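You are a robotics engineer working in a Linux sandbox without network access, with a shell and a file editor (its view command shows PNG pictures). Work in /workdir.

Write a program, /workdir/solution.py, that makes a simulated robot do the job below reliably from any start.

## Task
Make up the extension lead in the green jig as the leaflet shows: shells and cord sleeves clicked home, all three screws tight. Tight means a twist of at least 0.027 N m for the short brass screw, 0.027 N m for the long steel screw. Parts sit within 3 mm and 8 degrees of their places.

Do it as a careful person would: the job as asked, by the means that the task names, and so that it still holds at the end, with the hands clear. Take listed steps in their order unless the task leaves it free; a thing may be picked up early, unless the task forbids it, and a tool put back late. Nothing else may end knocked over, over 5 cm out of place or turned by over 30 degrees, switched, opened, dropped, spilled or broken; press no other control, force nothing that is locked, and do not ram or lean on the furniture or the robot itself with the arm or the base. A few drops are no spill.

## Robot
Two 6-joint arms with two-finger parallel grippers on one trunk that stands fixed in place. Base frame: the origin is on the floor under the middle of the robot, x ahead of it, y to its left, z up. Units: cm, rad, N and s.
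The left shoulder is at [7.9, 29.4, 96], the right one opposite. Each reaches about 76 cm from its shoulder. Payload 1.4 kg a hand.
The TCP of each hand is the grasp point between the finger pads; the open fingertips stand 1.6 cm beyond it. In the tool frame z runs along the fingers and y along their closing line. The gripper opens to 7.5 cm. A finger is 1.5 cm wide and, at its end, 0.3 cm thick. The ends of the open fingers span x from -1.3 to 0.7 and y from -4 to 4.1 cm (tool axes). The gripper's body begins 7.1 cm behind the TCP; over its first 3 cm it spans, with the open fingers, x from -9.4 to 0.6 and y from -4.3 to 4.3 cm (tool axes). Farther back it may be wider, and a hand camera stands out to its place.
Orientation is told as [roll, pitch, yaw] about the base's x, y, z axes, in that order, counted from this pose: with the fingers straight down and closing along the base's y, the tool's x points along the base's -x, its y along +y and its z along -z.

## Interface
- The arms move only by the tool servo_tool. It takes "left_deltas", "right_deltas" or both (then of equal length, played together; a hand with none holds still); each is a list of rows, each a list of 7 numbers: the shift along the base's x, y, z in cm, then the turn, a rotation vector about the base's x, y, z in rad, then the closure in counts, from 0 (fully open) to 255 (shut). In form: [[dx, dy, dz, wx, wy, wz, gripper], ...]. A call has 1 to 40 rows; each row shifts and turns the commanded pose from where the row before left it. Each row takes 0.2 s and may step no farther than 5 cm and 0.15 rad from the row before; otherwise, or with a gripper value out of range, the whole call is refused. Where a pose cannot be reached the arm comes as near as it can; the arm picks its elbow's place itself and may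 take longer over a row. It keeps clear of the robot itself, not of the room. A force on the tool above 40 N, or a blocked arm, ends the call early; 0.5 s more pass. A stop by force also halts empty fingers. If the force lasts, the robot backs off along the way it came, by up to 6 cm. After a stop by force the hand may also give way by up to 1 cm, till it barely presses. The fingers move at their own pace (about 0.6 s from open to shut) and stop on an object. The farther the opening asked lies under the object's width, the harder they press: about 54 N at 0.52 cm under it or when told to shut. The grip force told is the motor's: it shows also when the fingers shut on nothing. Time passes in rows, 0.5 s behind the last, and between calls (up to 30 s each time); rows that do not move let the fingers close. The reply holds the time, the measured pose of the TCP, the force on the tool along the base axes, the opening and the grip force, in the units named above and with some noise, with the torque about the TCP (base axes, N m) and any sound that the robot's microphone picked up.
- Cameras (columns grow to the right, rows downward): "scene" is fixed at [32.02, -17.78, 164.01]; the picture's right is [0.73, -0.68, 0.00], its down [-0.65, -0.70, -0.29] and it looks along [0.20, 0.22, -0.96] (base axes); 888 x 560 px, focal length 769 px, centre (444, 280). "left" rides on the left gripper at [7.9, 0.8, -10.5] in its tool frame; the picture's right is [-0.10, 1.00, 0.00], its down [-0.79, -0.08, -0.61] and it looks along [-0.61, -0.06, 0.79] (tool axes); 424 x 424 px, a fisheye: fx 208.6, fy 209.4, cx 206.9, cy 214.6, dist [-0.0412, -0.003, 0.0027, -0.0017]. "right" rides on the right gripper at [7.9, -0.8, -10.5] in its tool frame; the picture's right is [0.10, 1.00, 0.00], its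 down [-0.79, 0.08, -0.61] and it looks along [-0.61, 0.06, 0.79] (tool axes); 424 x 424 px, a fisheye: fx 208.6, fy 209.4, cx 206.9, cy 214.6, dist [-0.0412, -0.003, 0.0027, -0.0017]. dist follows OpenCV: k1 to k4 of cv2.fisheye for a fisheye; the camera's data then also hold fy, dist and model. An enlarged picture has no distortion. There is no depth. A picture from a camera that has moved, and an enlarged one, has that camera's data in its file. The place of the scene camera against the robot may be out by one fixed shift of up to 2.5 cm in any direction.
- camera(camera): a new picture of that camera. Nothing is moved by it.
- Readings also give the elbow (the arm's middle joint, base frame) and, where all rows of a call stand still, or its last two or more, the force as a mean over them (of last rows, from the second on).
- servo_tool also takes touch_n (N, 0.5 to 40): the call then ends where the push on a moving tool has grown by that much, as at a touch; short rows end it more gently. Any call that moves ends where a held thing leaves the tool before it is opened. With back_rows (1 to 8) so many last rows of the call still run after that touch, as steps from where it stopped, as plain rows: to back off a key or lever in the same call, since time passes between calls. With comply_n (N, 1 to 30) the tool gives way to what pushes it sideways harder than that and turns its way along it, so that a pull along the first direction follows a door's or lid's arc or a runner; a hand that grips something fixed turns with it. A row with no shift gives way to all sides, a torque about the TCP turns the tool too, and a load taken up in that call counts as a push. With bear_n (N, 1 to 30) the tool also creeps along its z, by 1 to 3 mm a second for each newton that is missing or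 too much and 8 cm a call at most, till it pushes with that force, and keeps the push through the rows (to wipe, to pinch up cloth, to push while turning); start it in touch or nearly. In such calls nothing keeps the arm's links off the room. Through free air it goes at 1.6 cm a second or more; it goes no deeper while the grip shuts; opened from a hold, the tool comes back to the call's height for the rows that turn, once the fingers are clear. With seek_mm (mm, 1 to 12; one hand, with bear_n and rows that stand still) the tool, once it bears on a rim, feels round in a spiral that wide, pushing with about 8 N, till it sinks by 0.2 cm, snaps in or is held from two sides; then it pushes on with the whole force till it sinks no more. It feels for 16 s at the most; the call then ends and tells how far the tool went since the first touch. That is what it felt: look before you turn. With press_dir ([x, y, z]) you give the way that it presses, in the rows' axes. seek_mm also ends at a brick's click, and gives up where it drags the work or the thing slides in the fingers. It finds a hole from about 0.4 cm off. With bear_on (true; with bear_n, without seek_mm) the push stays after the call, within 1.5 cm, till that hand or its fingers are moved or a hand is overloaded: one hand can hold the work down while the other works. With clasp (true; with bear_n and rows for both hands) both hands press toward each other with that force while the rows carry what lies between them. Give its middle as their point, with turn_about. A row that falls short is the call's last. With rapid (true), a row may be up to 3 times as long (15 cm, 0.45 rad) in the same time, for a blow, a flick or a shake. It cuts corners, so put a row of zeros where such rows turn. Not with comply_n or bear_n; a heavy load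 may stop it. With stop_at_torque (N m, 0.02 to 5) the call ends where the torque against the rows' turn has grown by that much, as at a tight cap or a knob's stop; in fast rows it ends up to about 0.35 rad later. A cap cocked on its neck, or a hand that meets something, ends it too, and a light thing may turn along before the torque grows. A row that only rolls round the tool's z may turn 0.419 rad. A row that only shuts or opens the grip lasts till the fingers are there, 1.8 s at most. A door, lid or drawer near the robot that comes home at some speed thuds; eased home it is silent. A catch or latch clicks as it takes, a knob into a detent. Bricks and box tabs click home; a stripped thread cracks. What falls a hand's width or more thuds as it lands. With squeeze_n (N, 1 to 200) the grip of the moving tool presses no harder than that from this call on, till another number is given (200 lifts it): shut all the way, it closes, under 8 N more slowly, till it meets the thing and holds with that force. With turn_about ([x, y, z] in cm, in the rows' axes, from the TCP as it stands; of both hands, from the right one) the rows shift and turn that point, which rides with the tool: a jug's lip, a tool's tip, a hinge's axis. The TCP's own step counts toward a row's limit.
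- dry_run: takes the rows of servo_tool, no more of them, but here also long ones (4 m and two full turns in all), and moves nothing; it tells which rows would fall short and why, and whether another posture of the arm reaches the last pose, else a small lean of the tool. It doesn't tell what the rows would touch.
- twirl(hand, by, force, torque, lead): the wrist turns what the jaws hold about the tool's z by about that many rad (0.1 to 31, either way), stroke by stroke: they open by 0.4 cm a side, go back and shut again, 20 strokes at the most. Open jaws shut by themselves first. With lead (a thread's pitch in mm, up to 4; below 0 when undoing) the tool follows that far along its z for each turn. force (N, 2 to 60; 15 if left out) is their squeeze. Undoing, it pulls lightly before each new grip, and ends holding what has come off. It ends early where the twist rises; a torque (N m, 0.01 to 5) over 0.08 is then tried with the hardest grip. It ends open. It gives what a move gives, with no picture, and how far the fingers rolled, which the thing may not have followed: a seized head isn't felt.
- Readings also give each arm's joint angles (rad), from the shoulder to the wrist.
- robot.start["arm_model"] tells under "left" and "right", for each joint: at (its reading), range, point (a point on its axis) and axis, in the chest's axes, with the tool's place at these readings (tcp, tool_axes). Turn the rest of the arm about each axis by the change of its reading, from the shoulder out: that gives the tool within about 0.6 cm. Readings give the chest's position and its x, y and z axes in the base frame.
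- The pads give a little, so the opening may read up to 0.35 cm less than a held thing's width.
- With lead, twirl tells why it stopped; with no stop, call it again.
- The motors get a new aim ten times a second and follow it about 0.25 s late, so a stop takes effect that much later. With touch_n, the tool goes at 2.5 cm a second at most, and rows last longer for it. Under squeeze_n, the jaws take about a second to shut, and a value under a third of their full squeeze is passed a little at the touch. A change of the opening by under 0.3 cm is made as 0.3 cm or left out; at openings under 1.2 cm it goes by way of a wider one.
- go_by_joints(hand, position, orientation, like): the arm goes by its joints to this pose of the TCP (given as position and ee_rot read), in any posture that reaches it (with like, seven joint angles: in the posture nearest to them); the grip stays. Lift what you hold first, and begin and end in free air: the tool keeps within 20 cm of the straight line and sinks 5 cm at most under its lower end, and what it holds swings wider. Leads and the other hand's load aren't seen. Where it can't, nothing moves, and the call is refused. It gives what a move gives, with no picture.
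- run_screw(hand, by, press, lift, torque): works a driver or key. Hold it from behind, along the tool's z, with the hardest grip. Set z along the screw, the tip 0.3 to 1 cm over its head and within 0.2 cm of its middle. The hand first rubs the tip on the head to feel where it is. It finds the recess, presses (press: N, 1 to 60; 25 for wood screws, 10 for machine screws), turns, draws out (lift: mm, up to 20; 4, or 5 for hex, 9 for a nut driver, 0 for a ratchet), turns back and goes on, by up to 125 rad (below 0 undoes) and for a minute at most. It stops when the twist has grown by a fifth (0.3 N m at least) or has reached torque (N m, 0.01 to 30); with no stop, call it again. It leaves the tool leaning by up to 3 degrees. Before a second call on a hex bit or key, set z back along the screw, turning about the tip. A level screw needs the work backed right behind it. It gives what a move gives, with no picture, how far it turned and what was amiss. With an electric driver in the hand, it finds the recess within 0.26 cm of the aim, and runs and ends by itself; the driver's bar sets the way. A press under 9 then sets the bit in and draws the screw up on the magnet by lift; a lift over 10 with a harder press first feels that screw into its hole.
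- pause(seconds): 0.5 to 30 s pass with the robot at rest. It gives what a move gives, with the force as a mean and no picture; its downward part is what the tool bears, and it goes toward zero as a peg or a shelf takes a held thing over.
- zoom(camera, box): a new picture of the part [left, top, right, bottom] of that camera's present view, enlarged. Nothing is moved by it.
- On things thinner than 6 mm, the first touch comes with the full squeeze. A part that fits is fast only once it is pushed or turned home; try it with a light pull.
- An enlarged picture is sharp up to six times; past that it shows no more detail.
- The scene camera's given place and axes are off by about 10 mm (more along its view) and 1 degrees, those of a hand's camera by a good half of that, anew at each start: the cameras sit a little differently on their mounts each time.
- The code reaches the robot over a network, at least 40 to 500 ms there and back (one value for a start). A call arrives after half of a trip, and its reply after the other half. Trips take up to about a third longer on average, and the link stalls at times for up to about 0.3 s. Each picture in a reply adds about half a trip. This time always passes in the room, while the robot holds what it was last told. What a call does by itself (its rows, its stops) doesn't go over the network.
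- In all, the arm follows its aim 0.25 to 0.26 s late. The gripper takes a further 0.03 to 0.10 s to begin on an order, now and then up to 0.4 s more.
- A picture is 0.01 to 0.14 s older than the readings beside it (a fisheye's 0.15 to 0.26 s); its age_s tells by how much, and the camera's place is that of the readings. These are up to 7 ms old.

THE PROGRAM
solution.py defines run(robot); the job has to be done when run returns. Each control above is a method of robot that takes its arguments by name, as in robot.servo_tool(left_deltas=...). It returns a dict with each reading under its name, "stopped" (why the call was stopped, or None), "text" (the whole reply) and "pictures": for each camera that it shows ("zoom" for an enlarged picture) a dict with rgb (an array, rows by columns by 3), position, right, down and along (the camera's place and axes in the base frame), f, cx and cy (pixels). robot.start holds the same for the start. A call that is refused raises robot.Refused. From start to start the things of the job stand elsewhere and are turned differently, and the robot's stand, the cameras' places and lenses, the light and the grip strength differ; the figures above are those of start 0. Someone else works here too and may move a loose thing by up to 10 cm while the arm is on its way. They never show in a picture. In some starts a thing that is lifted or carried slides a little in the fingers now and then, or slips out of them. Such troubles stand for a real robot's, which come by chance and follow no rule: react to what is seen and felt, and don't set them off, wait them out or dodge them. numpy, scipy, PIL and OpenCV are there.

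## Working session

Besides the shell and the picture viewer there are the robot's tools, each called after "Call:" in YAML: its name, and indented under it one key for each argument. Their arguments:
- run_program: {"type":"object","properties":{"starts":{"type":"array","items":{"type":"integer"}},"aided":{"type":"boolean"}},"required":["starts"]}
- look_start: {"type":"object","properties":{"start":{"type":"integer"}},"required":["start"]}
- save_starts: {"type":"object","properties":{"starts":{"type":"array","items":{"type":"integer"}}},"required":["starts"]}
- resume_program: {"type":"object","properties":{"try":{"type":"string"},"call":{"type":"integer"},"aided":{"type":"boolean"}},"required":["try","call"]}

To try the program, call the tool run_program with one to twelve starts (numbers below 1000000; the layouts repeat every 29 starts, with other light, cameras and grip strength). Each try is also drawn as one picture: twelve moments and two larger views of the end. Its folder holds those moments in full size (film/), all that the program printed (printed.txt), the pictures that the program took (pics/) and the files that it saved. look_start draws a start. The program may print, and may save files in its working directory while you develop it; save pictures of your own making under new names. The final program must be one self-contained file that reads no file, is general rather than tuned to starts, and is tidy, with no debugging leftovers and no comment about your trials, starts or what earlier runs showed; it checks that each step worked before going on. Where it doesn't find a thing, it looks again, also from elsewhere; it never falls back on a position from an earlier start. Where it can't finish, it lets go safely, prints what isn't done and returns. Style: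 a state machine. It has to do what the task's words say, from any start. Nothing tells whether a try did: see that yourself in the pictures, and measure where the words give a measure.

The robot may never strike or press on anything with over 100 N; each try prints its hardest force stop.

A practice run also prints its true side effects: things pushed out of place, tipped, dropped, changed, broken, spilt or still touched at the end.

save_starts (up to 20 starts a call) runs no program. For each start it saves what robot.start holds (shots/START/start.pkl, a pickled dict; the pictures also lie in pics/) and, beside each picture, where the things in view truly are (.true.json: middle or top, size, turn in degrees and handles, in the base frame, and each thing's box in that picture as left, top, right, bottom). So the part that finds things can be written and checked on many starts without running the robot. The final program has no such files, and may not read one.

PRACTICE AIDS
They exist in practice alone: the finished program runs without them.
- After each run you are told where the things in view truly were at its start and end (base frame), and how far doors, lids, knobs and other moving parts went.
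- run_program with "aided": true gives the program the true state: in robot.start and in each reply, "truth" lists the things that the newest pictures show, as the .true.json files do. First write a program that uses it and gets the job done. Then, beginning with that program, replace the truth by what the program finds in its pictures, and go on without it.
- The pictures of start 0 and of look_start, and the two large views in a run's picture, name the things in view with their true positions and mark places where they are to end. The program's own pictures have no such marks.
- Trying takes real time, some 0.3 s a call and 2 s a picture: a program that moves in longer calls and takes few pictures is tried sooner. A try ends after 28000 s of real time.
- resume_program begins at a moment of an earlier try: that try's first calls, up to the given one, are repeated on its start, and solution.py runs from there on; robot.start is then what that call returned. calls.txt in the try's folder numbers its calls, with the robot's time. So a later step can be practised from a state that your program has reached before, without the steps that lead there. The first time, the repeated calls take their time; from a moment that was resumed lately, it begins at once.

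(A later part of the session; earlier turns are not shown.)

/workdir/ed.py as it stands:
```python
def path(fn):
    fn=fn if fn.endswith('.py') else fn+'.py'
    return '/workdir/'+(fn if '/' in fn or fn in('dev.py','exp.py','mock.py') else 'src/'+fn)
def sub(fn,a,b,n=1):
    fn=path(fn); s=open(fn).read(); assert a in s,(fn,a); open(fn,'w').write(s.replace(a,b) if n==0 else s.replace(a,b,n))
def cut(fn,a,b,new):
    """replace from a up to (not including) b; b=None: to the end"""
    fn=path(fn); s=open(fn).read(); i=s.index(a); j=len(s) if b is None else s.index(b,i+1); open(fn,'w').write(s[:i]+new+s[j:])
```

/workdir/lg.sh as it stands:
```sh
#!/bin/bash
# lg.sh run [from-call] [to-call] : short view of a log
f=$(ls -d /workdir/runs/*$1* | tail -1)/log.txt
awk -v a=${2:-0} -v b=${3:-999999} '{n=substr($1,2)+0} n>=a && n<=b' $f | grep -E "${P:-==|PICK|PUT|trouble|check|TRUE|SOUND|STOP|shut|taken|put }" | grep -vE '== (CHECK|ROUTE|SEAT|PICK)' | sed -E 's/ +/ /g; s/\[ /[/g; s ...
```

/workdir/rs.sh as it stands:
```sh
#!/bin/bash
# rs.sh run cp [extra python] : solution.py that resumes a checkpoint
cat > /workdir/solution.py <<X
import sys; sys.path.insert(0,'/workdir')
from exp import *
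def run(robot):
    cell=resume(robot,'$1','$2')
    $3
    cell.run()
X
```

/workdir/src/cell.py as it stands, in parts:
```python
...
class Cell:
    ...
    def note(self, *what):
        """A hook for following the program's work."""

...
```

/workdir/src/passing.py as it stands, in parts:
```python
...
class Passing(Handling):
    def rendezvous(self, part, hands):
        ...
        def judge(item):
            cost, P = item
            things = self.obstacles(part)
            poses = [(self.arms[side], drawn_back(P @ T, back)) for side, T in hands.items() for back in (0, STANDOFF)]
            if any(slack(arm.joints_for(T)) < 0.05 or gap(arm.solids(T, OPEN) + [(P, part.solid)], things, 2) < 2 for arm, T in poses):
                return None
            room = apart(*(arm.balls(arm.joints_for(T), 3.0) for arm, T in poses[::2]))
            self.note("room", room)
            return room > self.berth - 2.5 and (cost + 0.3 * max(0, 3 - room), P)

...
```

```bash
cd /workdir; cat dev.py; sed -n '/^def spins/,$p' src/parts.py | head -70; grep -n "^def \|^class \|    def " src/detect.py
```

```text
"""development harness: logging, overlays, checkpoints"""
import os
os.environ['OMP_NUM_THREADS']='1'; os.environ['OPENBLAS_NUM_THREADS']='1'
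import sys; sys.path.insert(0,'/workdir'); sys.path.insert(0,'/workdir/src')
from dbg import *
from job import *
cv2.setNumThreads(1)
HOOK=[None]; DUMP=[True]; LOG=None; N=[0]; ROB=[None]; T0=time.time()
def log(*a):
    global LOG
    if LOG is None: LOG=open('log.txt','w'); os.makedirs('dbg',exist_ok=True)
    print('[%d %.0fs]'%(ROB[0].calls if ROB[0] else 0,ROB[0].t if ROB[0] else 0),*[(np.round(x,3) if isinstance(x,(float,np.floating,np.ndarray)) else x) for x in a],file=LOG,flush=True)
class Proxy:
    def __init__(s,r,calls=0): s.r=r; s.start=r.start; s.calls=calls; s.t=0; s.Refused=r.Refused; s.truth={}; s.see(r.start); ROB[0]=s
    def see(s,r):
        s.t=r.get('time_s',s.t)
        if r.get('truth'): s.last_truth=r['truth']
    def __getattr__(s,k):
        if k.startswith('__') or k in('r','last_truth'): raise AttributeError(k)
        def f(**a):
            r=getattr(s.r,k)(**a); s.calls+=1; s.see(r)
            if r.get('stopped'): log('STOPPED',r['stopped'])
            for l in r['text'].split('\n'):
                if 'sound' in l or 'heard' in l or 'click' in l or 'thud' in l or 'crack' in l: log('SOUND',l[:200])
            return r
        return f
def short(b): return getattr(b,'kind','f' if b.solid in FINGERS.values() else 'hand')
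def note(self,what,*a):
    if len(a)>=2 and isinstance(a[1],Fit):
        arm,fit=a[:2]; N[0]+=1
        seen=list(dict.fromkeys(r[0] for r in fit.tally)); L=fit.lengths
        log(what,'#%d'%N[0],arm.side[0],'/'.join('%.2f'%fit.share(None,v[0]) for v in fit.views),'u2=%.0f'%(fit.u@fit.u),' '.join('%s:%.2f/%d(%.0f)'%(short(b).replace(' shell','').replace(' ','_'),fit.share(b),L(b)[1],fit.evidence(b)) for b in seen if b in fit.free[:2] or short(b) in ('jig','f')),'|',' '.join(short(b)[0]+':'+','.join('%.2f'%v if k<3 else '%.1f'%v for k,v in enumerate(tw(inv(s)@b.T))) for s,b in list(zip(fit.start,fit.free))[:3] if not any(b is v[0].camera for v in fit.views) and np.abs(tw(inv(s)@b.T)).max()>0 or what=='camera'),*a[2:])
        if DUMP[0]:
            fr={}
            def frozen(b):
                if id(b) not in fr: fr[id(b)]=Body(b.world,b.solid); fr[id(b)].kind=short(b)
                return fr[id(b)]
            Pk(open('dbg/%04d.pkl'%N[0],'wb')).dump([(dict(rgb=sh.rgb,f=sh.f,cx=sh.c[0]+.5,cy=sh.c[1]+.5),sh.camera.world,[frozen(b) for b in seen_],[frozen(b) for b in scr if b.solid in SOLIDS.values() or b.solid in FINGERS.values()]) for sh,seen_,scr in fit.views])
        ims=[overlay(sh,seen,scr,label='#%d %s %.2f'%(N[0],what,fit.share())) for sh,seen,scr in fit.views]
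        Image.fromarray(np.hstack(ims)).save('dbg/%04d.jpg'%N[0],quality=92)
    elif what=='state':
        log('==',a[0],self.todo[0].kind if self.todo else '','real %.0f cpu %.0f'%(time.time()-T0,time.process_time()))
        if a[0] in ('NEXT','PRESS','CHECK','FETCH','TIGHTEN','STOW','RECOVER','FIND','PICK','ROUTE'):
            r,h,self.route,self.how=self.route,self.how,None,None; save(self,'%d'%ROB[0].calls,False); self.route,self.how=r,h
        if HOOK[0]: HOOK[0](self)
    elif what=='closeups':
        N[0]+=1; log('closeups #%d'%N[0]); r,h,self.route,self.how=self.route,self.how,None,None; Pk(open('dbg/cu%04d.pkl'%N[0],'wb')).dump(((self,*a),0)); self.route,self.how=r,h
    elif what!='travel': log(what,*a)
Cell.note=note
def snap(cell,point,half=74,name=''):
    """scene camera zoom near a board point, for my own eyes"""
    r=cell.robot; p=r.start['pictures'].get('scene') or getattr(cell,'scene',None) or r.camera(camera='scene')['pictures']['scene']; cell.scene=p
    d=apply(inv(cell.arms['right'].base),point)-p['position']; z=d@p['along']; u,v=p['f']*(d@p['right'])/z+p['cx'],p['f']*(d@p['down'])/z+p['cy']
    h=int(half*.63); u=int(np.clip(u,half,888-half)); v=int(np.clip(v,h,560-h)); N[0]+=1
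    q=r.zoom(camera='scene',box=[u-half,v-h,u+half,v+h]); Image.fromarray(q['pictures']['zoom']['rgb']).save('dbg/%04d.jpg'%N[0],quality=92); log('snap #%d'%N[0],name); return q
def _getstate(s): d=dict(s.__dict__); d.pop('image'); return d
def _setstate(s,d): s.__dict__.update(d); s.image=cv2.GaussianBlur(s.rgb.astype(np.float32),(0,0),0.7)
Shot.__getstate__=_getstate; Shot.__setstate__=_setstate
class Pk(pickle.Pickler):
    def persistent_id(s,o):
        if isinstance(o,Proxy): return 'robot'
        if isinstance(o,Solid):
            for k,v in SOLIDS.items():
                if v is o: return 'S:'+k
            for k,v in FINGERS.items():
                if v is o: return 'F:%d'%k
def save(obj,name,say=True):
    say and log('CHECKPOINT',name); Pk(open('cp_%s.pkl'%name,'wb')).dump((obj,ROB[0].calls))
def undump(fn):
    class U(pickle.Unpickler):
        def persistent_load(s,i): return SOLIDS[i[2:]] if i[0]=='S' else FINGERS[int(i[2:])]
    return [(Shot(p,Body(T)),seen,scr) for p,T,seen,scr in U(open(fn,'rb')).load()]
def load(robot,fn):
    px=Proxy(robot)
    class U(pickle.Unpickler):
        def persistent_load(s,i): return px if i=='robot' else SOLIDS[i[2:]] if i[0]=='S' else FINGERS[int(i[2:])]
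    obj,px.calls=U(open(fn,'rb')).load(); return obj

TR=None
_send=Arm.send
def send(self,commands,**o):
    global TR
    if TR is None: TR=open('trace.txt','w')
    pt=(0,0,TIP_Z); c0,r0=apply(self.base@self.command,pt),apply(self.base@self.read,pt); q0=self.q; R0=self.read; C0=self.command
    res=_send(self,commands,**o)
    c1,r1=apply(self.base@self.command,pt),apply(self.base@self.read,pt); f=lambda v,n=2:' '.join('%*.*f'%(n+4,n,x) for x in v)
    qc=inverse(self.side,self.command); qc=self.q if qc is None else qc
    print('%d %s n%-2d cmd %s | got %s | lag %s | F %s | qlag %s | at %s w%.2f'%(ROB[0].calls,self.side[0],len(commands),f(c1-c0),f(r1-r0),f(c1-r1),f(self.force,1),f(np.degrees(qc-self.q)),f(apply(self.T,pt)),self.width),o or '',res or '',file=TR,flush=True)
    return res
Arm.send=send
def spins(count):
    return [pose(rz(2 * np.pi * k / count)) for k in range(count)]


def likenesses(kind):
    """The turns that leave a part as it was."""
    return spins(2 if kind == "rail" else 8 if "screw" in kind and kind != "screwdriver" else 1)
10:def disc(radius):
14:def silhouette(shot, bodies):
23:def bins(normals):
27:def strange_edges(shot, outlined, covered):
46:def tint(shot, metal, point, covered):
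58:def core(solid):
65:def template(shot, solid, T, count=70):
82:def matches(shot, maps, kind, tile, span, count):
93:    def summed(offsets, numbers, weights):
110:def metal_share(shot, part, screens):
118:def unlike(kind, turns):
123:def propped_guesses(kind, R, point, shots, screens):
143:class Detecting(Planner):
144:    def resting(self, kind, R, point, ray, height):
160:    def clues(self, kind, shots):
176:    def close_ups(self, part):
191:    def best_pose(self, guesses, shots):
195:        def views(part):
222:    def level_guesses(self, kind, R, point, ray):
229:    def recognise(self, kind, clue, shots):
245:    def examine(self, kind, clue):
250:    def revisit(self, part):
259:    def locate(self, kind, shots, count=1):
```

```bash
cd /workdir; ./rs.sh 050_start0 772 "cell.todo=LEAFLET[8:]; cell.state=State.NEXT"; cat solution.py
```

```text
import sys; sys.path.insert(0,'/workdir')
from exp import *
def run(robot):
    cell=resume(robot,'050_start0','772')
    cell.todo=LEAFLET[8:]; cell.state=State.NEXT
    cell.run()
```

Call:
resume_program:
  try: "050_start0"
  call: 772
  aided: true

```text
start 0: the program ran to its end; ended at 5371 s after 2066 calls; force stops 0; side effects: none; picture: runs/058_start0/film.png
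truly, at the start (base frame, cm): brass prong middle [51.5, 6.3, 73.3], turned 98.0 degrees; brass contact rail middle [49.3, 27.2, 72.2], turned 156.0 degrees; brass prong middle [46.6, 7.3, 73.3], turned 139.0 degrees; brass contact rail middle [48.4, 12.8, 73.5], turned 2.0 degrees; white lower shell middle [60.8, 4.5, 74.0], turned -90.0 degrees; cream lower shell middle [61.0, 13.5, 74.0], turned -90.0 degrees; white upper shell middle [54.6, 4.5, 74.0], turned -90.0 degrees; cream upper shell middle [54.3, 13.5, 73.6], turned -90.0 degrees; white cord sleeve middle [57.0, -21.1, 74.0], turned -90.0 degrees; black cord sleeve middle [51.2, -21.6, 74.0], turned -90.0 degrees; long steel screw middle [55.1, 21.5, 73.2], turned 63.0 degrees; long steel screw middle [42.3, 21.3, 72.2], turned 157.0 degrees; yellow flat screwdriver middle [60.1, 21.8, 79.7], turned -90.0 degrees; green jig middle [53.8, -7.0, 74.4], turned -90.0 degrees; lead work board middle [53.8, -10.0, 74.6], turned -90.0 degrees; short grey cord middle [53.8, -34.6, 73.3]
truly, at the end (base frame, cm): brass prong middle [55.8, -7.1, 75.0], turned -89.0 degrees; brass contact rail middle [51.9, -6.6, 75.3], turned -91.0 degrees; brass prong middle [57.7, -7.1, 75.0], turned -90.0 degrees; brass contact rail middle [50.0, -6.6, 75.3], turned -91.0 degrees; white lower shell middle [56.8, -9.3, 74.8], turned -91.0 degrees; cream lower shell middle [51.0, -7.1, 75.0], turned -91.0 degrees; white upper shell middle [56.3, -9.9, 75.8], turned -90.0 degrees; cream upper shell middle [51.0, -7.1, 76.2], turned -91.0 degrees; white cord sleeve middle [56.8, -10.7, 75.2], turned -92.0 degrees; black cord sleeve middle [51.0, -11.9, 75.4], turned -87.0 degrees; short brass screw middle [53.1, 20.6,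 73.2], turned -69.0 degrees; long steel screw middle [54.6, -2.0, 74.6], turned 107.0 degrees; short grey cord middle [53.3, -24.9, 73.6]; yellow flat screwdriver middle [60.5, 21.6, 79.7], turned -90.0 degrees; lead work board middle [53.5, -10.1, 74.6], turned -91.0 degrees; green jig middle [53.6, -7.1, 74.4], turned -90.0 degrees
truly, parts that move: outlet switch turns from -12 (shut) to 12 (open) degrees: -12 at the start, -12 to -12 on the way, -12 at the end; pliers handle turns from 0 (shut) to 36 (open) degrees: 0 at the start, 0 to 0 on the way, 0 at the end
Not done (the fingers cannot get at the steel screw): steel screw not fitted, brass screw not fitted, steel screw not tight.
```

```bash
cd /workdir; P='==|PICK|PUT|trouble|check|TRUE|SOUND|STOP|shut|taken|put |route|step' ./lg.sh 058 772 1300
```

```text
[772] == NEXT cream upper shell real 0 cpu 3
[772] route cream upper shell 1.533
[772] PICK left tilt=[-34. -0.] x=[-0.8 -0. ] open=4.40 cost=0.33 gT=[-2.9 0. 2.01] w=3.70 drop=0.00 [-20.53 0.5 -0. -0.42 -0.07 0.02]
[792] shut [0.081 -0.07 0.081 -0.002 0.001 0. ] 3.65 3.7 14.7
[796] step SEAT 0.486 True
[796] PUT left tilt=[-34. -2.] x=[-0.8 -0. ] open=4.80 cost=0.49 gT=[-2.9 0. 2.01] w=3.70 drop=0.00 [0. 0. 0.9 0. 0. 0. ]
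[822] put (array([0.032, 0.157, -0.296]), array([0.004, 0.001, 0.001])) [0.504 1. -0.191]
[826] TRUE [-0. -2.5 3.2 0. 0. ] est [0. -2.44 3.2 ]
[826] check cream upper shell [0.027 0.005 0.179 0.007 -0.004 0.003]
[826] == PRESS cream upper shell real 57 cpu 20
[844] SOUND heard: snap
[846] SOUND heard: pop
[848] == NEXT white upper shell real 81 cpu 24
[848] TRUE [-0. -2.5 3.2 0. 0. ] est [0.08 -2.6 3.26]
[848] route white upper shell 2.446
[848] PICK right tilt=[-34. -4.] x=[0.8 0. ] open=3.84 cost=0.86 gT=[0.2 -0.1 1.81] w=2.74 drop=0.00 [-11.5 0.8 0.6 0. 0. 0. ]
[872] shut [0.252 0.169 0.164 0.001 0.002 0.001] 2.75 2.74 14.9
[876] step LAY 4.329 False
[876] == LAY white upper shell real 109 cpu 36
[876] PUT right tilt=[-35. -4.] x=[0.8 0. ] open=3.84 cost=1.32 gT=[0.19 -0.04 1.26] w=2.74 drop=0.60 [-4.5 3. 1.55 0. 0. 0. ]
[896] put (array([-0.008, -0.076, -0.214]), array([-0.002, -0.001, 0.002])) [1.002 -0.197 -0.498]
[900] route white upper shell 1.023
[900] PICK right tilt=[25. 1.] x=[-0.9 -0. ] open=3.84 cost=0.53 gT=[-0.04 0. 1.82] w=2.74 drop=0.00 [-4.51 3.04 1.45 0.58 0.68 0.13]
[922] shut [-0.016 -0.008 0.093 0.002 0.002 0.002] 2.75 2.74 15.1
[926] step SEAT 0.345 True
[926] PUT right tilt=[24. -0.] x=[-0.9 -0. ] open=3.84 cost=0.35 gT=[-0.04 0. 1.82] w=2.74 drop=0.00 [0. 0. 0.7 0. 0. 0. ]
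[950] put (array([0.07 , 0.036, -0.183]), array([0. , -0.007, -0. ])) [0.465 -1.004 3.678]
[954] TRUE [2.2 3.3 2.8 -3. 1. ] est [2.33 3.22 2.82]
[954] check white upper shell [0.023 -0.039 0.206 0.018 -0.031 -0.058]
[954] == PRESS white upper shell real 193 cpu 65
[964] STOPPED stopped in row 4 (right hand): the held thing left the tool; the commanded pose is now the measured one
[987] SOUND heard: snap
[991] == NEXT steel screw real 240 cpu 83
[991] TRUE [2.8 2.8 2.8 0. 8. ] est [2.7 2.65 3.02]
[991] route steel screw 3.684
[991] route steel screw 4.757
[991] PICK left tilt=[5. -1.] x=[-0.9 0.5] open=1.39 cost=0.20 gT=[1.54 0. -1.37] w=0.29 drop=0.04 [-27.7 0.9 0.31 103. -26.25 116.56]
[1012] shut [-0.024 0.036 0.017 -0.001 0.002 0. ] 0.17 0.29 18.4
[1021] step LAY 3.469 True
[1021] == LAY steel screw real 295 cpu 110
[1021] PUT left tilt=[7. 0.] x=[-0.9 0.5] open=1.39 cost=0.02 gT=[1.54 0. -1.37] w=0.29 drop=0.00 [-20.22 -7.45 0.29 105.18 -28.18 114.52]
[1046] put (array([0.038, -0.018, -0.142]), array([-0.001, 0.002, -0.001])) [-0.501 -1.607 0.886]
[1050] route steel screw 1.654
[1050] route steel screw 5.07
[1050] PICK left tilt=[-5. -1.] x=[0.9 -0.5] open=1.39 cost=0.03 gT=[1.56 0. -1.47] w=0.29 drop=0.00 [-20.13 -7.39 0.35 104.13 -27.93 117.25]
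[1073] shut [0.014 0.007 0.094 0. -0.001 0.005] 0.2 0.29 9.5
[1082] step PASS 1.467 True
[1082] == PASS steel screw real 368 cpu 136
[1111] taken [0.028 0.135 0.069 -0.004 0. -0.002] 0.47 0.54 16.8
[1118] trouble the steel screw is not where it was
[1118] == RECOVER steel screw real 415 cpu 154
[1143] route steel screw 5.118
[1143] PICK left tilt=[3. 1.] x=[-0.9 0.5] open=0.98 cost=0.77 gT=[1.47 0. 0.1 ] w=0.54 drop=0.00 [-27.53 -11.95 -0.68 101.19 -27.89 118.42]
[1162] shut [0.073 -0.07 0.157 0.003 -0.004 -0.003] 0.45 0.54 17.7
[1170] step LAY 3.839 True
[1170] == LAY steel screw real 470 cpu 172
[1170] PUT left tilt=[7. 0.] x=[-0.9 0.5] open=1.64 cost=0.07 gT=[1.47 0. 0.1 ] w=0.54 drop=0.00 [-20.72 -3.45 0.29 105.18 -28.18 114.52]
[1188] put (array([0.013, 0.091, -0.044]), array([0.005, -0. , 0. ])) [-0.798 -0.91 1.194]
[1191] route steel screw 1.972
[1191] PICK left tilt=[-8. 1.] x=[0.8 -0.5] open=1.39 cost=0.12 gT=[1.56 0. -1.47] w=0.29 drop=0.00 [-20.58 -3.57 0.37 104.17 -29.9 111.97]
[1214] shut [0.054 -0.046 0.005 0.004 0.002 0.002] 0.15 0.29 26.3
[1223] step PASS 1.711 True
[1223] == PASS steel screw real 521 cpu 183
[1244] taken [-0.022 0.052 -0.005 0.001 0.002 0.001] 0.47 0.54 18.3
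[1253] step SEAT 0.051 True
[1253] PUT right tilt=[22. 0.] x=[-0.9 -0. ] open=1.64 cost=0.05 gT=[-0.15 -0.15 1.22] w=0.54 drop=0.44 [0.9 0. 1.37 0. 0. 135. ]
[1279] put (array([-0.015, 0.079, -0.124]), array([0.006, 0.002, -0. ])) [-0.307 -0.605 0.283]
[1283] TRUE [0.9 -2.5 3. -107. 0. ] est [0.95 -2.49 2.84]
[1283] check steel screw [0.066 -0.017 -0.226 -0.017 0.019 0.002]
[1283] == NEXT steel screw real 593 cpu 205
[1283] TRUE [0.9 -2.5 3. -107. 0. ] est [0.95 -2.49 2.84]
[1283] == FIND steel screw real 593 cpu 205
```

View /workdir/runs/058_start0/film.png

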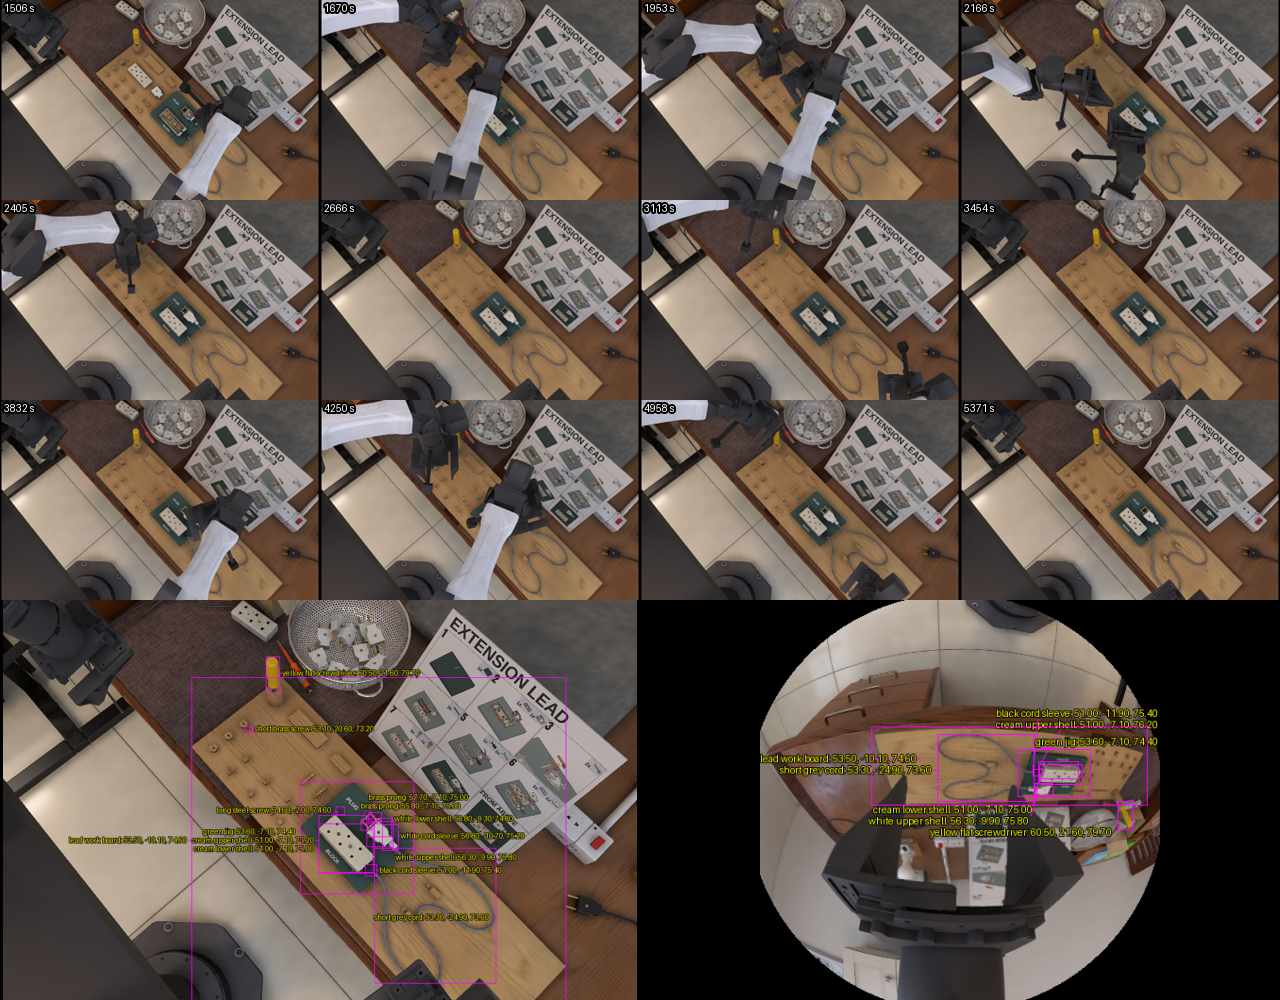

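```bash
cd /workdir; P='.' W=210 ./lg.sh 058 826 848; echo; P='.' W=210 ./lg.sh 058 940 991; awk '$1>=954 && $1<=975' runs/058_start0/trace.txt | cut -c1-200 | sed -E 's/ +/ /g'; grep -h -B1 -A1 "SOUND" runs/0[34]*/log.txt | grep -E "SOUND" | head -20
```

```text
[826] look #6 l 0.60/0.61 u2=35 jig:0.59/2520(91) cream_lower:0.62/1889(84) cream_upper:0.77/1758(120) f:0.74/124(16) f:0.64/303(25) | c:0.03,0.01,0.18,0.4,-0.2,0.2 c:0.00,0.00,0.00,0.0,0.0,-0.0 h:0.13,0.22,-0.
[826] seat cream upper shell [0.027 0.005 0.179 0.007 -0.004 0.003]
[826] TRUE [-0. -2.5 3.2 0. 0. ] est [0. -2.44 3.2 ]
[826] check cream upper shell [0.027 0.005 0.179 0.007 -0.004 0.003]
[826] == PRESS cream upper shell real 57 cpu 20
[830] look #7 r 0.61 u2=59 jig:0.63/1128(49) cream_lower:0.53/392(21) cream_upper:0.78/765(57) | c:0.01,-0.00,0.00,0.0,-0.0,-0.1
[833] look #8 r 0.62 u2=27 jig:0.64/1075(49) cream_lower:0.55/394(23) cream_upper:0.76/750(55) | c:0.01,0.00,0.00,0.1,0.0,-0.0
[842] press 6 [0.676 -1.334 12.124] [-0.59 -2.688 3.537]
[843] press 11 [0.654 -2.277 17.04 ] [-0.583 -2.789 3.412]
[844] SOUND heard: snap
[844] press 15 [0.863 -2.417 19.949] [-0.66 -2.855 3.265]
[846] SOUND heard: pop
[848] look #9 r 0.66 u2=12 jig:0.66/1140(53) cream_lower:0.62/394(28) cream_upper:0.86/813(68) | c:0.08,-0.02,0.06,1.5,-1.9,0.1
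[848] == NEXT white upper shell real 81 cpu 24
[848] TRUE [-0. -2.5 3.2 0. 0. ] est [0.08 -2.6 3.26]
[848] route white upper shell 2.446
[848] PICK right tilt=[-34. -4.] x=[0.8 0. ] open=3.84 cost=0.86 gT=[0.2 -0.1 1.81] w=2.74 drop=0.00 [-11.5 0.8 0.6 0. 0. 0. ]

[950] put (array([0.07 , 0.036, -0.183]), array([0. , -0.007, -0. ])) [0.465 -1.004 3.678]
[954] look #23 r 0.56/0.53 u2=35 jig:0.48/1836(53) white_lower:0.52/1113(51) white_upper:0.64/1390(80) f:0.85/328(41) f:0.62/339(25) | w:0.02,-0.04,0.21,1.0,-1.8,-3.3 w:-0.00,0.00,-0.00,0.0,0.0,0.0 h:0.06,0.16,
[954] seat white upper shell [0.023 -0.039 0.206 0.018 -0.031 -0.058]
[954] TRUE [2.2 3.3 2.8 -3. 1. ] est [2.33 3.22 2.82]
[954] check white upper shell [0.023 -0.039 0.206 0.018 -0.031 -0.058]
[954] == PRESS white upper shell real 193 cpu 65
[957] look #24 r 0.42 u2=27 jig:0.49/1065(31) white_lower:0.61/582(35) white_upper:0.12/967(-16) | w:0.00,-0.00,0.00,0.1,0.0,0.0 w:-0.00,-0.00,0.00,0.0,0.0,0.0
[957] look #25 r 0.52 u2=62 jig:0.64/901(46) white_lower:0.57/983(38) white_upper:0.45/935(24) | w:0.81,0.03,0.50,-0.5,-5.0,3.8 w:-0.00,-0.00,0.00,-0.0,0.0,0.0
[962] look #26 r 0.45 u2=38 jig:0.64/654(39) white_lower:0.60/963(42) white_upper:0.28/881(4) | w:0.00,0.01,0.01,0.4,1.1,-0.2 w:-0.00,-0.00,-0.00,-0.0,0.0,0.0
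[962] look #27 r 0.51 u2=29 jig:0.58/653(33) white_lower:0.58/1116(42) white_upper:0.59/861(39) | w:0.08,-0.01,0.43,1.8,-0.8,0.2 w:-0.00,-0.00,0.00,-0.0,0.0,0.0
[964] STOPPED stopped in row 4 (right hand): the held thing left the tool; the commanded pose is now the measured one
[964] press 6 [0.516 0.925 -1.072] [3.204 2.355 3.597]
[968] look #28 r 0.49 u2=36 jig:0.62/736(39) white_lower:0.61/986(44) white_upper:0.30/763(5) | w:-0.16,-0.09,-0.56,-0.5,-3.3,0.0 w:-0.00,-0.00,-0.00,-0.0,-0.0,-0.0
[972] look #29 r 0.47 u2=17 jig:0.57/642(32) white_lower:0.58/991(40) white_upper:0.26/593(1) | w:0.00,0.00,0.00,1.2,-0.3,-0.2 w:-0.00,-0.00,-0.00,0.0,-0.0,-0.0
[972] look #30 r 0.51 u2=16 jig:0.55/669(31) white_lower:0.61/1145(46) white_upper:0.50/623(25) | w:-0.06,-0.46,-0.02,1.4,2.1,-0.7 w:-0.00,-0.00,-0.00,-0.0,-0.0,-0.0
[976] look #31 r 0.51 u2=18 jig:0.54/684(30) white_lower:0.62/1210(48) white_upper:0.50/572(24) | w:0.00,-0.02,-0.04,-0.8,-0.1,-0.1 w:-0.00,-0.00,0.00,-0.0,-0.0,-0.0
[985] press 6 [0.006 1.274 8.909] [1.568 2.592 3.065]
[986] press 11 [0.409 -1.344 12.301] [1.62 2.485 2.883]
[987] SOUND heard: snap
[987] press 15 [-0.084 -0.223 16.06 ] [1.617 2.381 2.71 ]
[991] look #32 r 0.55 u2=29 jig:0.56/710(32) white_lower:0.60/1134(44) white_upper:0.73/642(48) | w:-0.02,0.08,-0.09,-1.3,-5.7,-0.1 w:-0.00,-0.00,-0.00,-0.0,-0.0,-0.0
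[991] == NEXT steel screw real 240 cpu 83
[991] TRUE [2.8 2.8 2.8 0. 8. ] est [2.7 2.65 3.02]
[991] room 3.378
[991] room 4.791
[991] room 4.944
[991] room 6.073
[991] room 3.663
[991] room 4.956
[991] room 5.813
[991] room 0.844
[991] room 0.963
[991] room 1.648
[991] room 0.419
[991] room 3.079
[991] route steel screw 3.684
[991] room 3.378
[991] room 0.844
[991] room 0.963
[991] room 1.648
[991] room 0.419
[991] room 3.079
[991] room 4.791
[991] room 4.944
[991] room 6.073
[991] room 3.663
[991] room 4.956
[991] room 5.813
[991] room 1.866
[991] room 1.741
[991] room 1.46
[991] room 1.403
[991] room 2.022
[991] room 1.344
[991] room 4.744
[991] room 4.271
[991] room 2.957
[991] room 1.173
[991] room 1.099
[991] room 1.696
[991] room 1.788
[991] room 1.105
[991] room 1.65
[991] room 1.905
[991] room 1.178
[991] room 1.105
[991] room 1.748
[991] room 1.832
[991] room 1.103
[991] room 1.696
[991] room 1.944
[991] room 0.339
[991] room 0.265
[991] room 0.772
[991] room 1.048
[991] room 0.96
[991] room 0.148
[991] room 0.647
[991] room 0.686
[991] room 0.519
[991] room 1.077
[991] room 1.198
[991] room 0.538
[991] room 0.685
[991] room 0.607
[991] room 0.981
[991] room 0.473
[991] room 0.624
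[991] room 1.054
[991] room 2.708
[991] route steel screw 4.757
[991] PICK left tilt=[5. -1.] x=[-0.9 0.5] open=1.39 cost=0.20 gT=[1.54 0. -1.37] w=0.29 drop=0.04 [-27.7 0.9 0.31 103. -26.25 116.56]
955 r n2 cmd 0.00 0.00 0.00 | got 0.14 0.00 0.04 | lag -0.16 0.37 0.78 | F -0.2 0.9 -0.1 | qlag -0.02 -1.01 0.55 -0.76 0.37 -0.63 | at 1.99 3.28 3.34 w2.65 
956 r n8 cmd 0.33 -0.50 0.87 | got 0.40 -0.24 1.23 | lag -0.22 0.11 0.41 | F 1.0 -3.0 0.3 | qlag 0.15 -0.98 1.11 -0.83 0.14 -0.49 | at 2.29 3.04 4.44 w2.65 
958 r n3 cmd 0.24 0.04 -0.20 | got 0.14 -0.25 -0.54 | lag -0.20 0.40 0.78 | F -0.5 1.4 0.1 | qlag -0.00 -1.05 0.51 -0.79 0.28 -0.30 | at 2.62 2.83 3.92 w2.65 
959 r n3 cmd 0.14 0.32 0.30 | got -0.01 0.51 0.54 | lag -0.04 0.21 0.54 | F -0.0 -0.4 -0.2 | qlag -0.20 -0.94 0.88 -0.74 0.56 -0.11 | at 2.60 3.34 4.45 w2.65 
960 r n2 cmd 0.17 -0.12 -0.19 | got 0.14 0.01 -0.03 | lag -0.02 0.08 0.38 | F -1.5 2.1 -0.4 | qlag -0.26 -1.04 1.50 -1.05 0.79 0.05 | at 2.72 3.33 4.42 w2.65 
961 r n2 cmd 0.04 -0.08 -0.12 | got 0.10 -0.12 -0.14 | lag -0.09 0.12 0.40 | F -0.1 1.1 0.3 | qlag -0.18 -1.21 1.78 -1.39 0.72 0.07 | at 2.82 3.21 4.28 w2.65 
963 r n2 cmd 0.04 -0.01 -0.13 | got 0.03 -0.23 -0.53 | lag -0.13 0.35 0.86 | F -1.0 1.5 1.0 | qlag -0.15 -1.33 0.97 -0.95 0.55 0.01 | at 2.80 2.91 3.67 w2.65 
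964 r n6 cmd 0.13 -0.90 -0.88 | got 0.01 -0.55 -0.01 | lag 0.00 0.00 0.00 | F 0.5 0.9 -1.1 | qlag 0.00 0.00 0.00 0.00 0.00 0.00 | at 2.81 2.35 3.66 w0.00 stopped
965 r n7 cmd 0.00 0.00 0.00 | got 0.01 0.00 -0.02 | lag -0.01 -0.00 0.02 | F 0.0 0.2 0.3 | qlag 0.01 -0.00 -0.04 0.04 -0.00 -0.01 | at 2.82 2.35 3.64 w0.00 
966 r n8 cmd 0.00 0.00 2.50 | got 0.09 -0.12 1.87 | lag -0.10 0.12 0.65 | F 0.0 0.9 -0.2 | qlag 0.06 -0.28 -0.91 0.79 -0.00 -0.01 | at 2.90 2.29 5.51 w0.00 
967 r n3 cmd -0.04 0.04 0.63 | got 0.02 0.01 0.59 | lag -0.16 0.15 0.69 | F 0.7 -0.4 -0.3 | qlag 0.11 0.07 -1.70 1.22 -0.00 -0.01 | at 2.91 2.32 6.10 w0.00 
969 r n2 cmd 0.00 0.00 0.00 | got -0.04 0.02 0.04 | lag -0.16 0.14 0.68 | F -0.1 -0.5 -0.5 | qlag 0.12 0.02 -1.57 1.15 -0.00 -0.01 | at 2.94 2.37 6.16 w0.00 
970 r n7 cmd -1.42 0.61 -1.83 | got -1.40 0.86 -0.94 | lag -0.17 -0.10 -0.21 | F 0.6 -1.7 0.4 | qlag 0.18 -0.30 1.10 -0.86 0.10 -0.18 | at 1.56 3.16 5.18 w0.00 
971 r n3 cmd -0.14 -0.09 -0.53 | got 0.05 -0.14 -0.85 | lag -0.36 -0.06 0.11 | F 0.3 -2.3 -0.5 | qlag 0.31 -0.73 1.32 -1.05 0.25 -0.26 | at 1.61 2.99 4.32 w0.00 
973 r n4 cmd -0.31 -0.38 -0.44 | got -0.26 -0.48 -0.92 | lag -0.39 0.09 0.56 | F -0.9 1.1 -0.4 | qlag 0.29 -0.60 0.04 -0.12 0.24 -0.19 | at 1.37 2.45 3.45 w0.00 
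974 r n3 cmd -0.06 0.14 0.39 | got -0.04 0.07 0.28 | lag -0.41 0.16 0.67 | F 0.3 0.3 -0.1 | qlag 0.24 -0.47 -0.43 0.12 0.38 -0.06 | at 1.33 2.52 3.73 w0.00 
975 r n2 cmd -0.01 0.05 0.10 | got -0.05 0.08 0.11 | lag -0.37 0.13 0.67 | F 0.5 -1.1 -0.2 | qlag 0.15 -0.62 -0.06 -0.11 0.55 0.15 | at 1.27 2.60 3.84 w0.00 
[684 1342s] SOUND heard: snap
```

```bash
cd /workdir; python3 - <<'X'
from ed import *
sub('passing','''            self.note("room", room)\n''','')
X
awk '$1>=944 && $1<=955' runs/058_start0/trace.txt | cut -c1-200 | sed -E 's/ +/ /g'; awk '$1>=838 && $1<=847' runs/058_start0/trace.txt | cut -c1-200 | sed -E 's/ +/ /g'; grep -l "snap, snap" runs/0*/log.txt runs/0*/printed.txt 2>/dev/null
```

```text
944 r n3 cmd 0.02 -0.00 -0.30 | got -0.06 -0.03 -0.02 | lag 0.00 0.20 -0.59 | F 0.6 0.5 3.8 | qlag -0.03 -0.12 1.77 -2.58 -0.02 -0.49 | at 1.49 3.20 2.77 w2.75 
945 r n3 cmd 0.06 0.03 -0.23 | got 0.05 0.01 -0.02 | lag 0.01 0.22 -0.81 | F 0.0 -3.7 3.4 | qlag 0.05 -0.11 2.11 -3.08 -0.34 -0.67 | at 1.54 3.21 2.76 w2.75 
946 r n3 cmd 0.03 0.02 -0.30 | got -0.11 -0.04 -0.04 | lag 0.15 0.28 -1.07 | F 1.2 -2.2 4.4 | qlag -0.04 0.12 2.20 -3.41 -0.53 -0.70 | at 1.44 3.17 2.72 w2.75 
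947 r n2 cmd 0.10 0.05 -0.04 | got -0.02 0.03 0.07 | lag 0.27 0.30 -1.18 | F -0.5 3.1 3.9 | qlag -0.09 0.14 2.27 -3.47 -0.83 -0.81 | at 1.42 3.20 2.79 w2.75 
948 r n2 cmd 0.11 0.03 -0.04 | got 0.09 0.00 -0.09 | lag 0.28 0.33 -1.13 | F 0.8 -4.0 4.0 | qlag -0.05 0.27 1.79 -3.04 -1.05 -0.77 | at 1.52 3.20 2.70 w2.75 
949 r n3 cmd 0.05 0.03 -0.30 | got -0.01 0.00 -0.00 | lag 0.34 0.36 -1.43 | F 0.4 -3.7 4.5 | qlag -0.05 0.66 1.61 -3.19 -1.28 -0.74 | at 1.51 3.20 2.70 w2.75 
950 r n3 cmd -0.05 -0.03 0.30 | got 0.01 0.01 0.02 | lag 0.28 0.32 -1.15 | F 0.5 -1.0 3.7 | qlag -0.04 0.25 1.87 -3.10 -1.05 -0.77 | at 1.52 3.21 2.72 w2.75 
951 r n2 cmd 0.00 0.00 0.00 | got 0.26 0.02 -1.00 | lag 0.02 0.30 -0.15 | F 0.4 -1.7 1.5 | qlag -0.02 -0.43 1.29 -1.88 -0.19 -0.79 | at 1.77 3.20 1.72 w3.85 
952 r n8 cmd 0.00 -0.00 2.60 | got -0.00 -0.07 1.67 | lag 0.03 0.37 0.78 | F -0.7 1.3 -0.7 | qlag -0.05 -0.83 -0.14 0.06 -0.22 -0.51 | at 1.77 3.17 3.39 w3.85 
955 r n2 cmd 0.00 0.00 0.00 | got 0.14 0.00 0.04 | lag -0.16 0.37 0.78 | F -0.2 0.9 -0.1 | qlag -0.02 -1.01 0.55 -0.76 0.37 -0.63 | at 1.99 3.28 3.34 w2.65 
838 r n3 cmd 0.04 -0.00 -0.30 | got -0.00 -0.00 -0.02 | lag 0.12 -0.04 -0.88 | F -0.2 -0.9 3.6 | qlag -0.22 0.67 0.96 -1.57 0.37 -0.14 | at -0.91 -2.50 3.86 w0.03 
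839 r n3 cmd 0.04 -0.00 -0.30 | got -0.04 0.00 -0.05 | lag 0.20 -0.04 -1.13 | F 0.4 -2.3 4.3 | qlag -0.16 0.88 1.03 -1.75 -0.02 -0.28 | at -0.95 -2.51 3.81 w0.03 
840 r n3 cmd 0.07 0.01 -0.30 | got 0.01 0.00 -0.02 | lag 0.26 -0.04 -1.41 | F 1.2 -2.4 4.4 | qlag -0.07 0.99 1.40 -2.30 -0.46 -0.32 | at -0.93 -2.51 3.79 w0.03 
841 r n3 cmd 0.06 0.01 -0.30 | got -0.02 0.00 -0.02 | lag 0.34 -0.03 -1.69 | F 1.7 -1.7 6.6 | qlag -0.05 1.31 1.35 -2.45 -0.79 -0.31 | at -0.95 -2.52 3.77 w0.03 
842 r n6 cmd 1.27 -1.61 -2.56 | got -0.04 -0.16 -0.17 | lag 1.65 -1.48 -4.08 | F 0.7 -1.3 12.1 | qlag -0.08 3.24 2.44 -1.43 -2.98 -0.43 | at -0.98 -2.69 3.60 w0.00 
843 r n6 cmd 1.09 -1.40 -1.97 | got 0.00 -0.09 -0.12 | lag 2.75 -2.80 -5.93 | F 0.7 -2.3 17.0 | qlag -0.07 4.99 3.07 -0.35 -4.75 -0.50 | at -0.98 -2.79 3.48 w0.00 
844 r n6 cmd 0.90 -1.19 -1.48 | got -0.08 -0.06 -0.15 | lag 3.73 -3.92 -7.26 | F 0.9 -2.4 19.9 | qlag -0.12 6.13 3.92 0.34 -6.30 -0.38 | at -1.05 -2.86 3.33 w0.00 
845 r n7 cmd -3.27 4.20 6.01 | got -0.03 0.23 0.39 | lag 0.50 0.05 -1.63 | F 0.2 -0.1 6.6 | qlag 0.04 1.21 1.13 -2.10 -1.61 -0.59 | at -1.08 -2.62 3.73 w0.00 
846 r n8 cmd 0.00 0.00 2.50 | got 0.38 -0.13 0.21 | lag 0.12 0.18 0.65 | F -0.1 0.2 -0.7 | qlag 0.04 -1.06 0.32 0.09 -0.71 -0.38 | at -0.70 -2.75 3.93 w0.03 
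847 r n7 cmd -0.23 0.08 2.30 | got 0.01 -0.13 2.03 | lag -0.12 0.39 0.92 | F 0.2 -1.4 -0.7 | qlag 0.08 -1.10 -0.05 -0.16 -0.36 -0.31 | at -0.70 -2.82 5.96 w0.03 
runs/027_start0/log.txt
```

```bash
cd /workdir; grep -n -i -B6 -A8 "snap, snap" runs/027_start0/log.txt | cut -c1-170 | sed -E 's/ +/ /g' | head -60; grep -il "pop" runs/0*/log.txt runs/0*/calls.txt 2>/dev/null; grep -i "heard" runs/02[4-7]*/log.txt | cut -c1-150
```

```text
1-[225 420s] look #1 r 0.79 u2=11 jig:0.75/1096 cream_upper:0.88/858 | c:-0.01,0.01,0.00,0.0,0.1,0.0 h:-0.07,0.07,-0.03,-0.2,-0.2,0.2
2-[236 436s] press 5 [ 1.161 -1.405 10.4 ] (array([0.11 , 0.114, 0.214]), array([ 0.003, -0.007, -0.007])) 
3-[237 438s] press 10 [ 1.734 -3.644 15.131] (array([0.101, 0.226, 0.334]), array([ 0.001, -0.007, -0.01 ])) 
4-[238 440s] press 15 [ 1.513 -1.918 19.521] (array([0.098, 0.328, 0.44 ]), array([ 0.01 , -0.004, -0.01 ])) 
5:[239 442s] SOUND heard: snap, snap
6-[239 442s] press 20 [ 1.384 -1.871 23.523] (array([-0.039, 0.561, 0.823]), array([ 0.02 , 0. , -0.013])) 
7:heard: snap, snap
8-[240 444s] press 25 [ 1.242 -2.314 27.502] (array([-0.139, 0.837, 1.385]), array([ 0.03 , 0.003, -0.014])) 
9-[241 446s] STOPPED stopped in row 6 (right hand): the arm was blocked (hand on something outside); the commanded pose is now the measured one
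10-[241 446s] press 30 [ 0.304 0.212 -0.493] (array([0.43 , 0.166, 0.115]), array([ 0.01 , -0.042, -0.011])) so far: 1
11-stopped in row 6 (right hand): the arm was blocked (hand on something outside); the commanded pose is now the measured one
12-[244 450s] look #2 r 0.76 u2=9 jig:0.72/1080 cream_upper:0.95/1156 | c:-0.04,-0.06,-0.09,0.3,0.5,-0.1 h:-0.16,0.09,-0.03,-0.1,-0.3,0.3
13-[244 450s] [-0.02 0.01 0.95 0.83 0.64 -0.02]
14-[247 455s] look #3 r 0.61 u2=12 jig:0.67/1032 white_upper:0.61/747 | w:0.01,0.01,0.00,0.2,-0.2,0.0 h:0.14,-0.03,0.02,0.1,0.1,0.1
15-[258 471s] press 5 [ 1.253 -5.187 8.59 ] (array([0.034, 0.034, 0.199]), array([ 0.004, -0.006, -0.002])) 
16-stops so far: 1
17-[259 473s] press 10 [ 1.227 -1.093 15.071] (array([0.117, 0.149, 0.354]), array([ 0.01 , -0.005, -0.002])) 
18-stops so far: 1
19:[260 475s] SOUND heard: snap, snap
20-[260 475s] press 15 [ 0.877 -3.978 18.037] (array([0.063, 0.297, 0.676]), array([ 0.016, -0.004, -0.002])) 
21:heard: snap, snap
22-stops so far: 1
23-[261 477s] press 20 [ 1.041 -1.095 23.163] (array([0.014, 0.46 , 0.905]), array([ 0.031, 0.001, -0.001])) 
24-stops so far: 1
25-[262 479s] press 25 [ 1.02 -2.831 27.825] (array([-0.041, 0.577, 1.149]), array([ 0.039, 0.003, -0.003])) , 1.0]]
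26-stops so far: 1
27-[263 481s] STOPPED stopped in row 5 (right hand): the arm was blocked (hand on something outside); the commanded pose is now the measured one
28-[263 481s] press 30 [ 0.963 -6.22 0.425] (array([ 0.31 , 0.798, -0.008]), array([ 0.05 , -0.045, -0.002])) 
29-stops so far: 2
runs/058_start0/log.txt
runs/027_start0/log.txt:[239 442s] SOUND heard: snap, snap
runs/027_start0/log.txt:heard: snap, snap
runs/027_start0/log.txt:[260 475s] SOUND heard: snap, snap
runs/027_start0/log.txt:heard: snap, snap
```

```bash
cd /workdir; sed -n '/^def block_lower/,/^def prong/p' src/parts.py | head -70; grep -n "SEAM\|SCREWS\|PLUG_SCREW" src/parts.py | head
```

```text
def block_lower():
    h = BLOCK_SEAM
    pieces = [box(-4.79, 4.79, -1.83, 1.83, 0, 0.2), box(-4.79, -4.6, -1.83, 1.83, 0, h), box(4.09, 4.79, -1.83, 1.83, 0, 0.69)]
    pieces += mirrored(box(-4.79, 4.79, 1.63, 1.83, 0, h), box(4.09, 4.79, 0.3, 1.83, 0, h))
    pieces += [lathe([(0.15, 0.38), (0.89, 0.38)], x, 0, 16) for x in BLOCK_SCREWS]
    tab = ((0.28, 0.15), (0.43, 0.15), (0.43, 0.73), (0.4, 0.73), (0.28, 0.52))
    stop = ((3.75, 0.15), (3.93, 0.15), (3.93, 0.54), (3.88, 0.54), (3.75, 0.41))
    for s in (1, -1):
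        pieces += mirrored(*[np.array([(x + d, POLE_Y + s * y, z) for d in (-0.3, 0.3) for y, z in tab]) for x in (-2.9, 1.9)])
        pieces += mirrored(np.array([(RAIL_X + s * x, POLE_Y + d, z) for d in (-0.25, 0.25) for x, z in stop]))
    return Solid(pieces, 0.1, [ring(x, 0, 0.89, 0.23, 12) for x in BLOCK_SCREWS])


def block_upper():
    a, b, h, k = 4.8, 1.85, 1.13, 0.11
    body = np.vstack([box(-a, a, k - b, b - k, 0, h - k), box(k - a, a - k, -b, b, 0, h - k), box(k - a, a - k, k - b, b - k, 0, h)])
    holes = [ring(x, 0, h, 0.32, 16) for x in BLOCK_SCREWS]
    holes += [ring(RAIL_X + x, y, h, 0.246, 16) for x in (-2.8, 0, 2.8) for y in (POLE_Y, -POLE_Y)]
    return Solid([body], 0.1, holes)


PLUG_OUTLINE = ((-1.85, 1.43), (-1.68, 1.43), (-1.5, 1.37), (0.14, 1.37), (0.49, 1.28), (0.84, 0.98), (1.15, 0.86),
                (1.45, 0.86), (1.73, 0.96), (1.85, 0.96))


def plug_slab(height):
    return [prism([(x, s * y) for x, y in PLUG_OUTLINE[a:b] for s in (1, -1)], 0, height)
            for a, b in ((0, 3), (2, 6), (5, 7), (6, 8), (7, 10))]


def plug_lower():
    h = 0.68
    pieces = plug_slab(0.15)
    for (x0, y0), (x1, y1) in zip(PLUG_OUTLINE[:-1], PLUG_OUTLINE[1:]):
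        pieces += mirrored(prism([(x0, y0), (x1, y1), (x1, y1 - 0.14), (x0, y0 - 0.14)], 0, h))
    pieces += [box(-1.85, -1.66, -0.74, 0.74, 0, h), box(-1.85, -1.66, -1.35, 1.35, 0, 0.49), box(1.16, 1.52, -0.8, 0.8, 0, 0.5),
               box(1.67, 1.85, -0.88, 0.88, 0, 0.5), lathe([(0.05, 0.38), (h, 0.38)], PLUG_SCREW, 0, 16)]
    pieces += mirrored(box(-1.85, -1.66, 1.17, 1.38, 0, h), box(-1.75, -0.76, 0.56, 0.66, 0, h), box(-0.75, -0.67, 0.65, 1.3, 0, 0.48),
                       box(1.16, 1.52, 0.3, 0.8, 0, h), box(1.67, 1.85, 0.3, 0.88, 0, h))
    return Solid(pieces, 0.07, [ring(PLUG_SCREW, 0, h, 0.16, 12)])


def sleeve(bends, end):
    lead = [(-1.05, 0.1)] + bends
    return Solid([rounded(0, 1.8, -0.44, 0.44, -0.45, 0.45, 0.04), box(-1.07, 0.1, -0.25, 0.25, -0.1, 0.14)]
                 + mirrored(*wire(lead, 0.1), *wire([bends[-1], (end, POLE_Y)], 0.06)), 0.07)


def prong():
26:BLOCK_SEAM, PLUG_SEAM = 0.9, 0.7
27:BLOCK_SCREWS, PLUG_SCREW, RAIL_X, POLE_Y = (-1.9, 0.9), -0.46, -0.5, 0.95
60:    h = BLOCK_SEAM
63:    pieces += [lathe([(0.15, 0.38), (0.89, 0.38)], x, 0, 16) for x in BLOCK_SCREWS]
69:    return Solid(pieces, 0.1, [ring(x, 0, 0.89, 0.23, 12) for x in BLOCK_SCREWS])
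75:    holes = [ring(x, 0, h, 0.32, 16) for x in BLOCK_SCREWS]
95:               box(1.67, 1.85, -0.88, 0.88, 0, 0.5), lathe([(0.05, 0.38), (h, 0.38)], PLUG_SCREW, 0, 16)]
98:    return Solid(pieces, 0.07, [ring(PLUG_SCREW, 0, h, 0.16, 12)])
138:    "white upper shell": Solid(plug_slab(0.66), 0.07, [ring(PLUG_SCREW, 0, 0.68, 0.295, 16)]),
```

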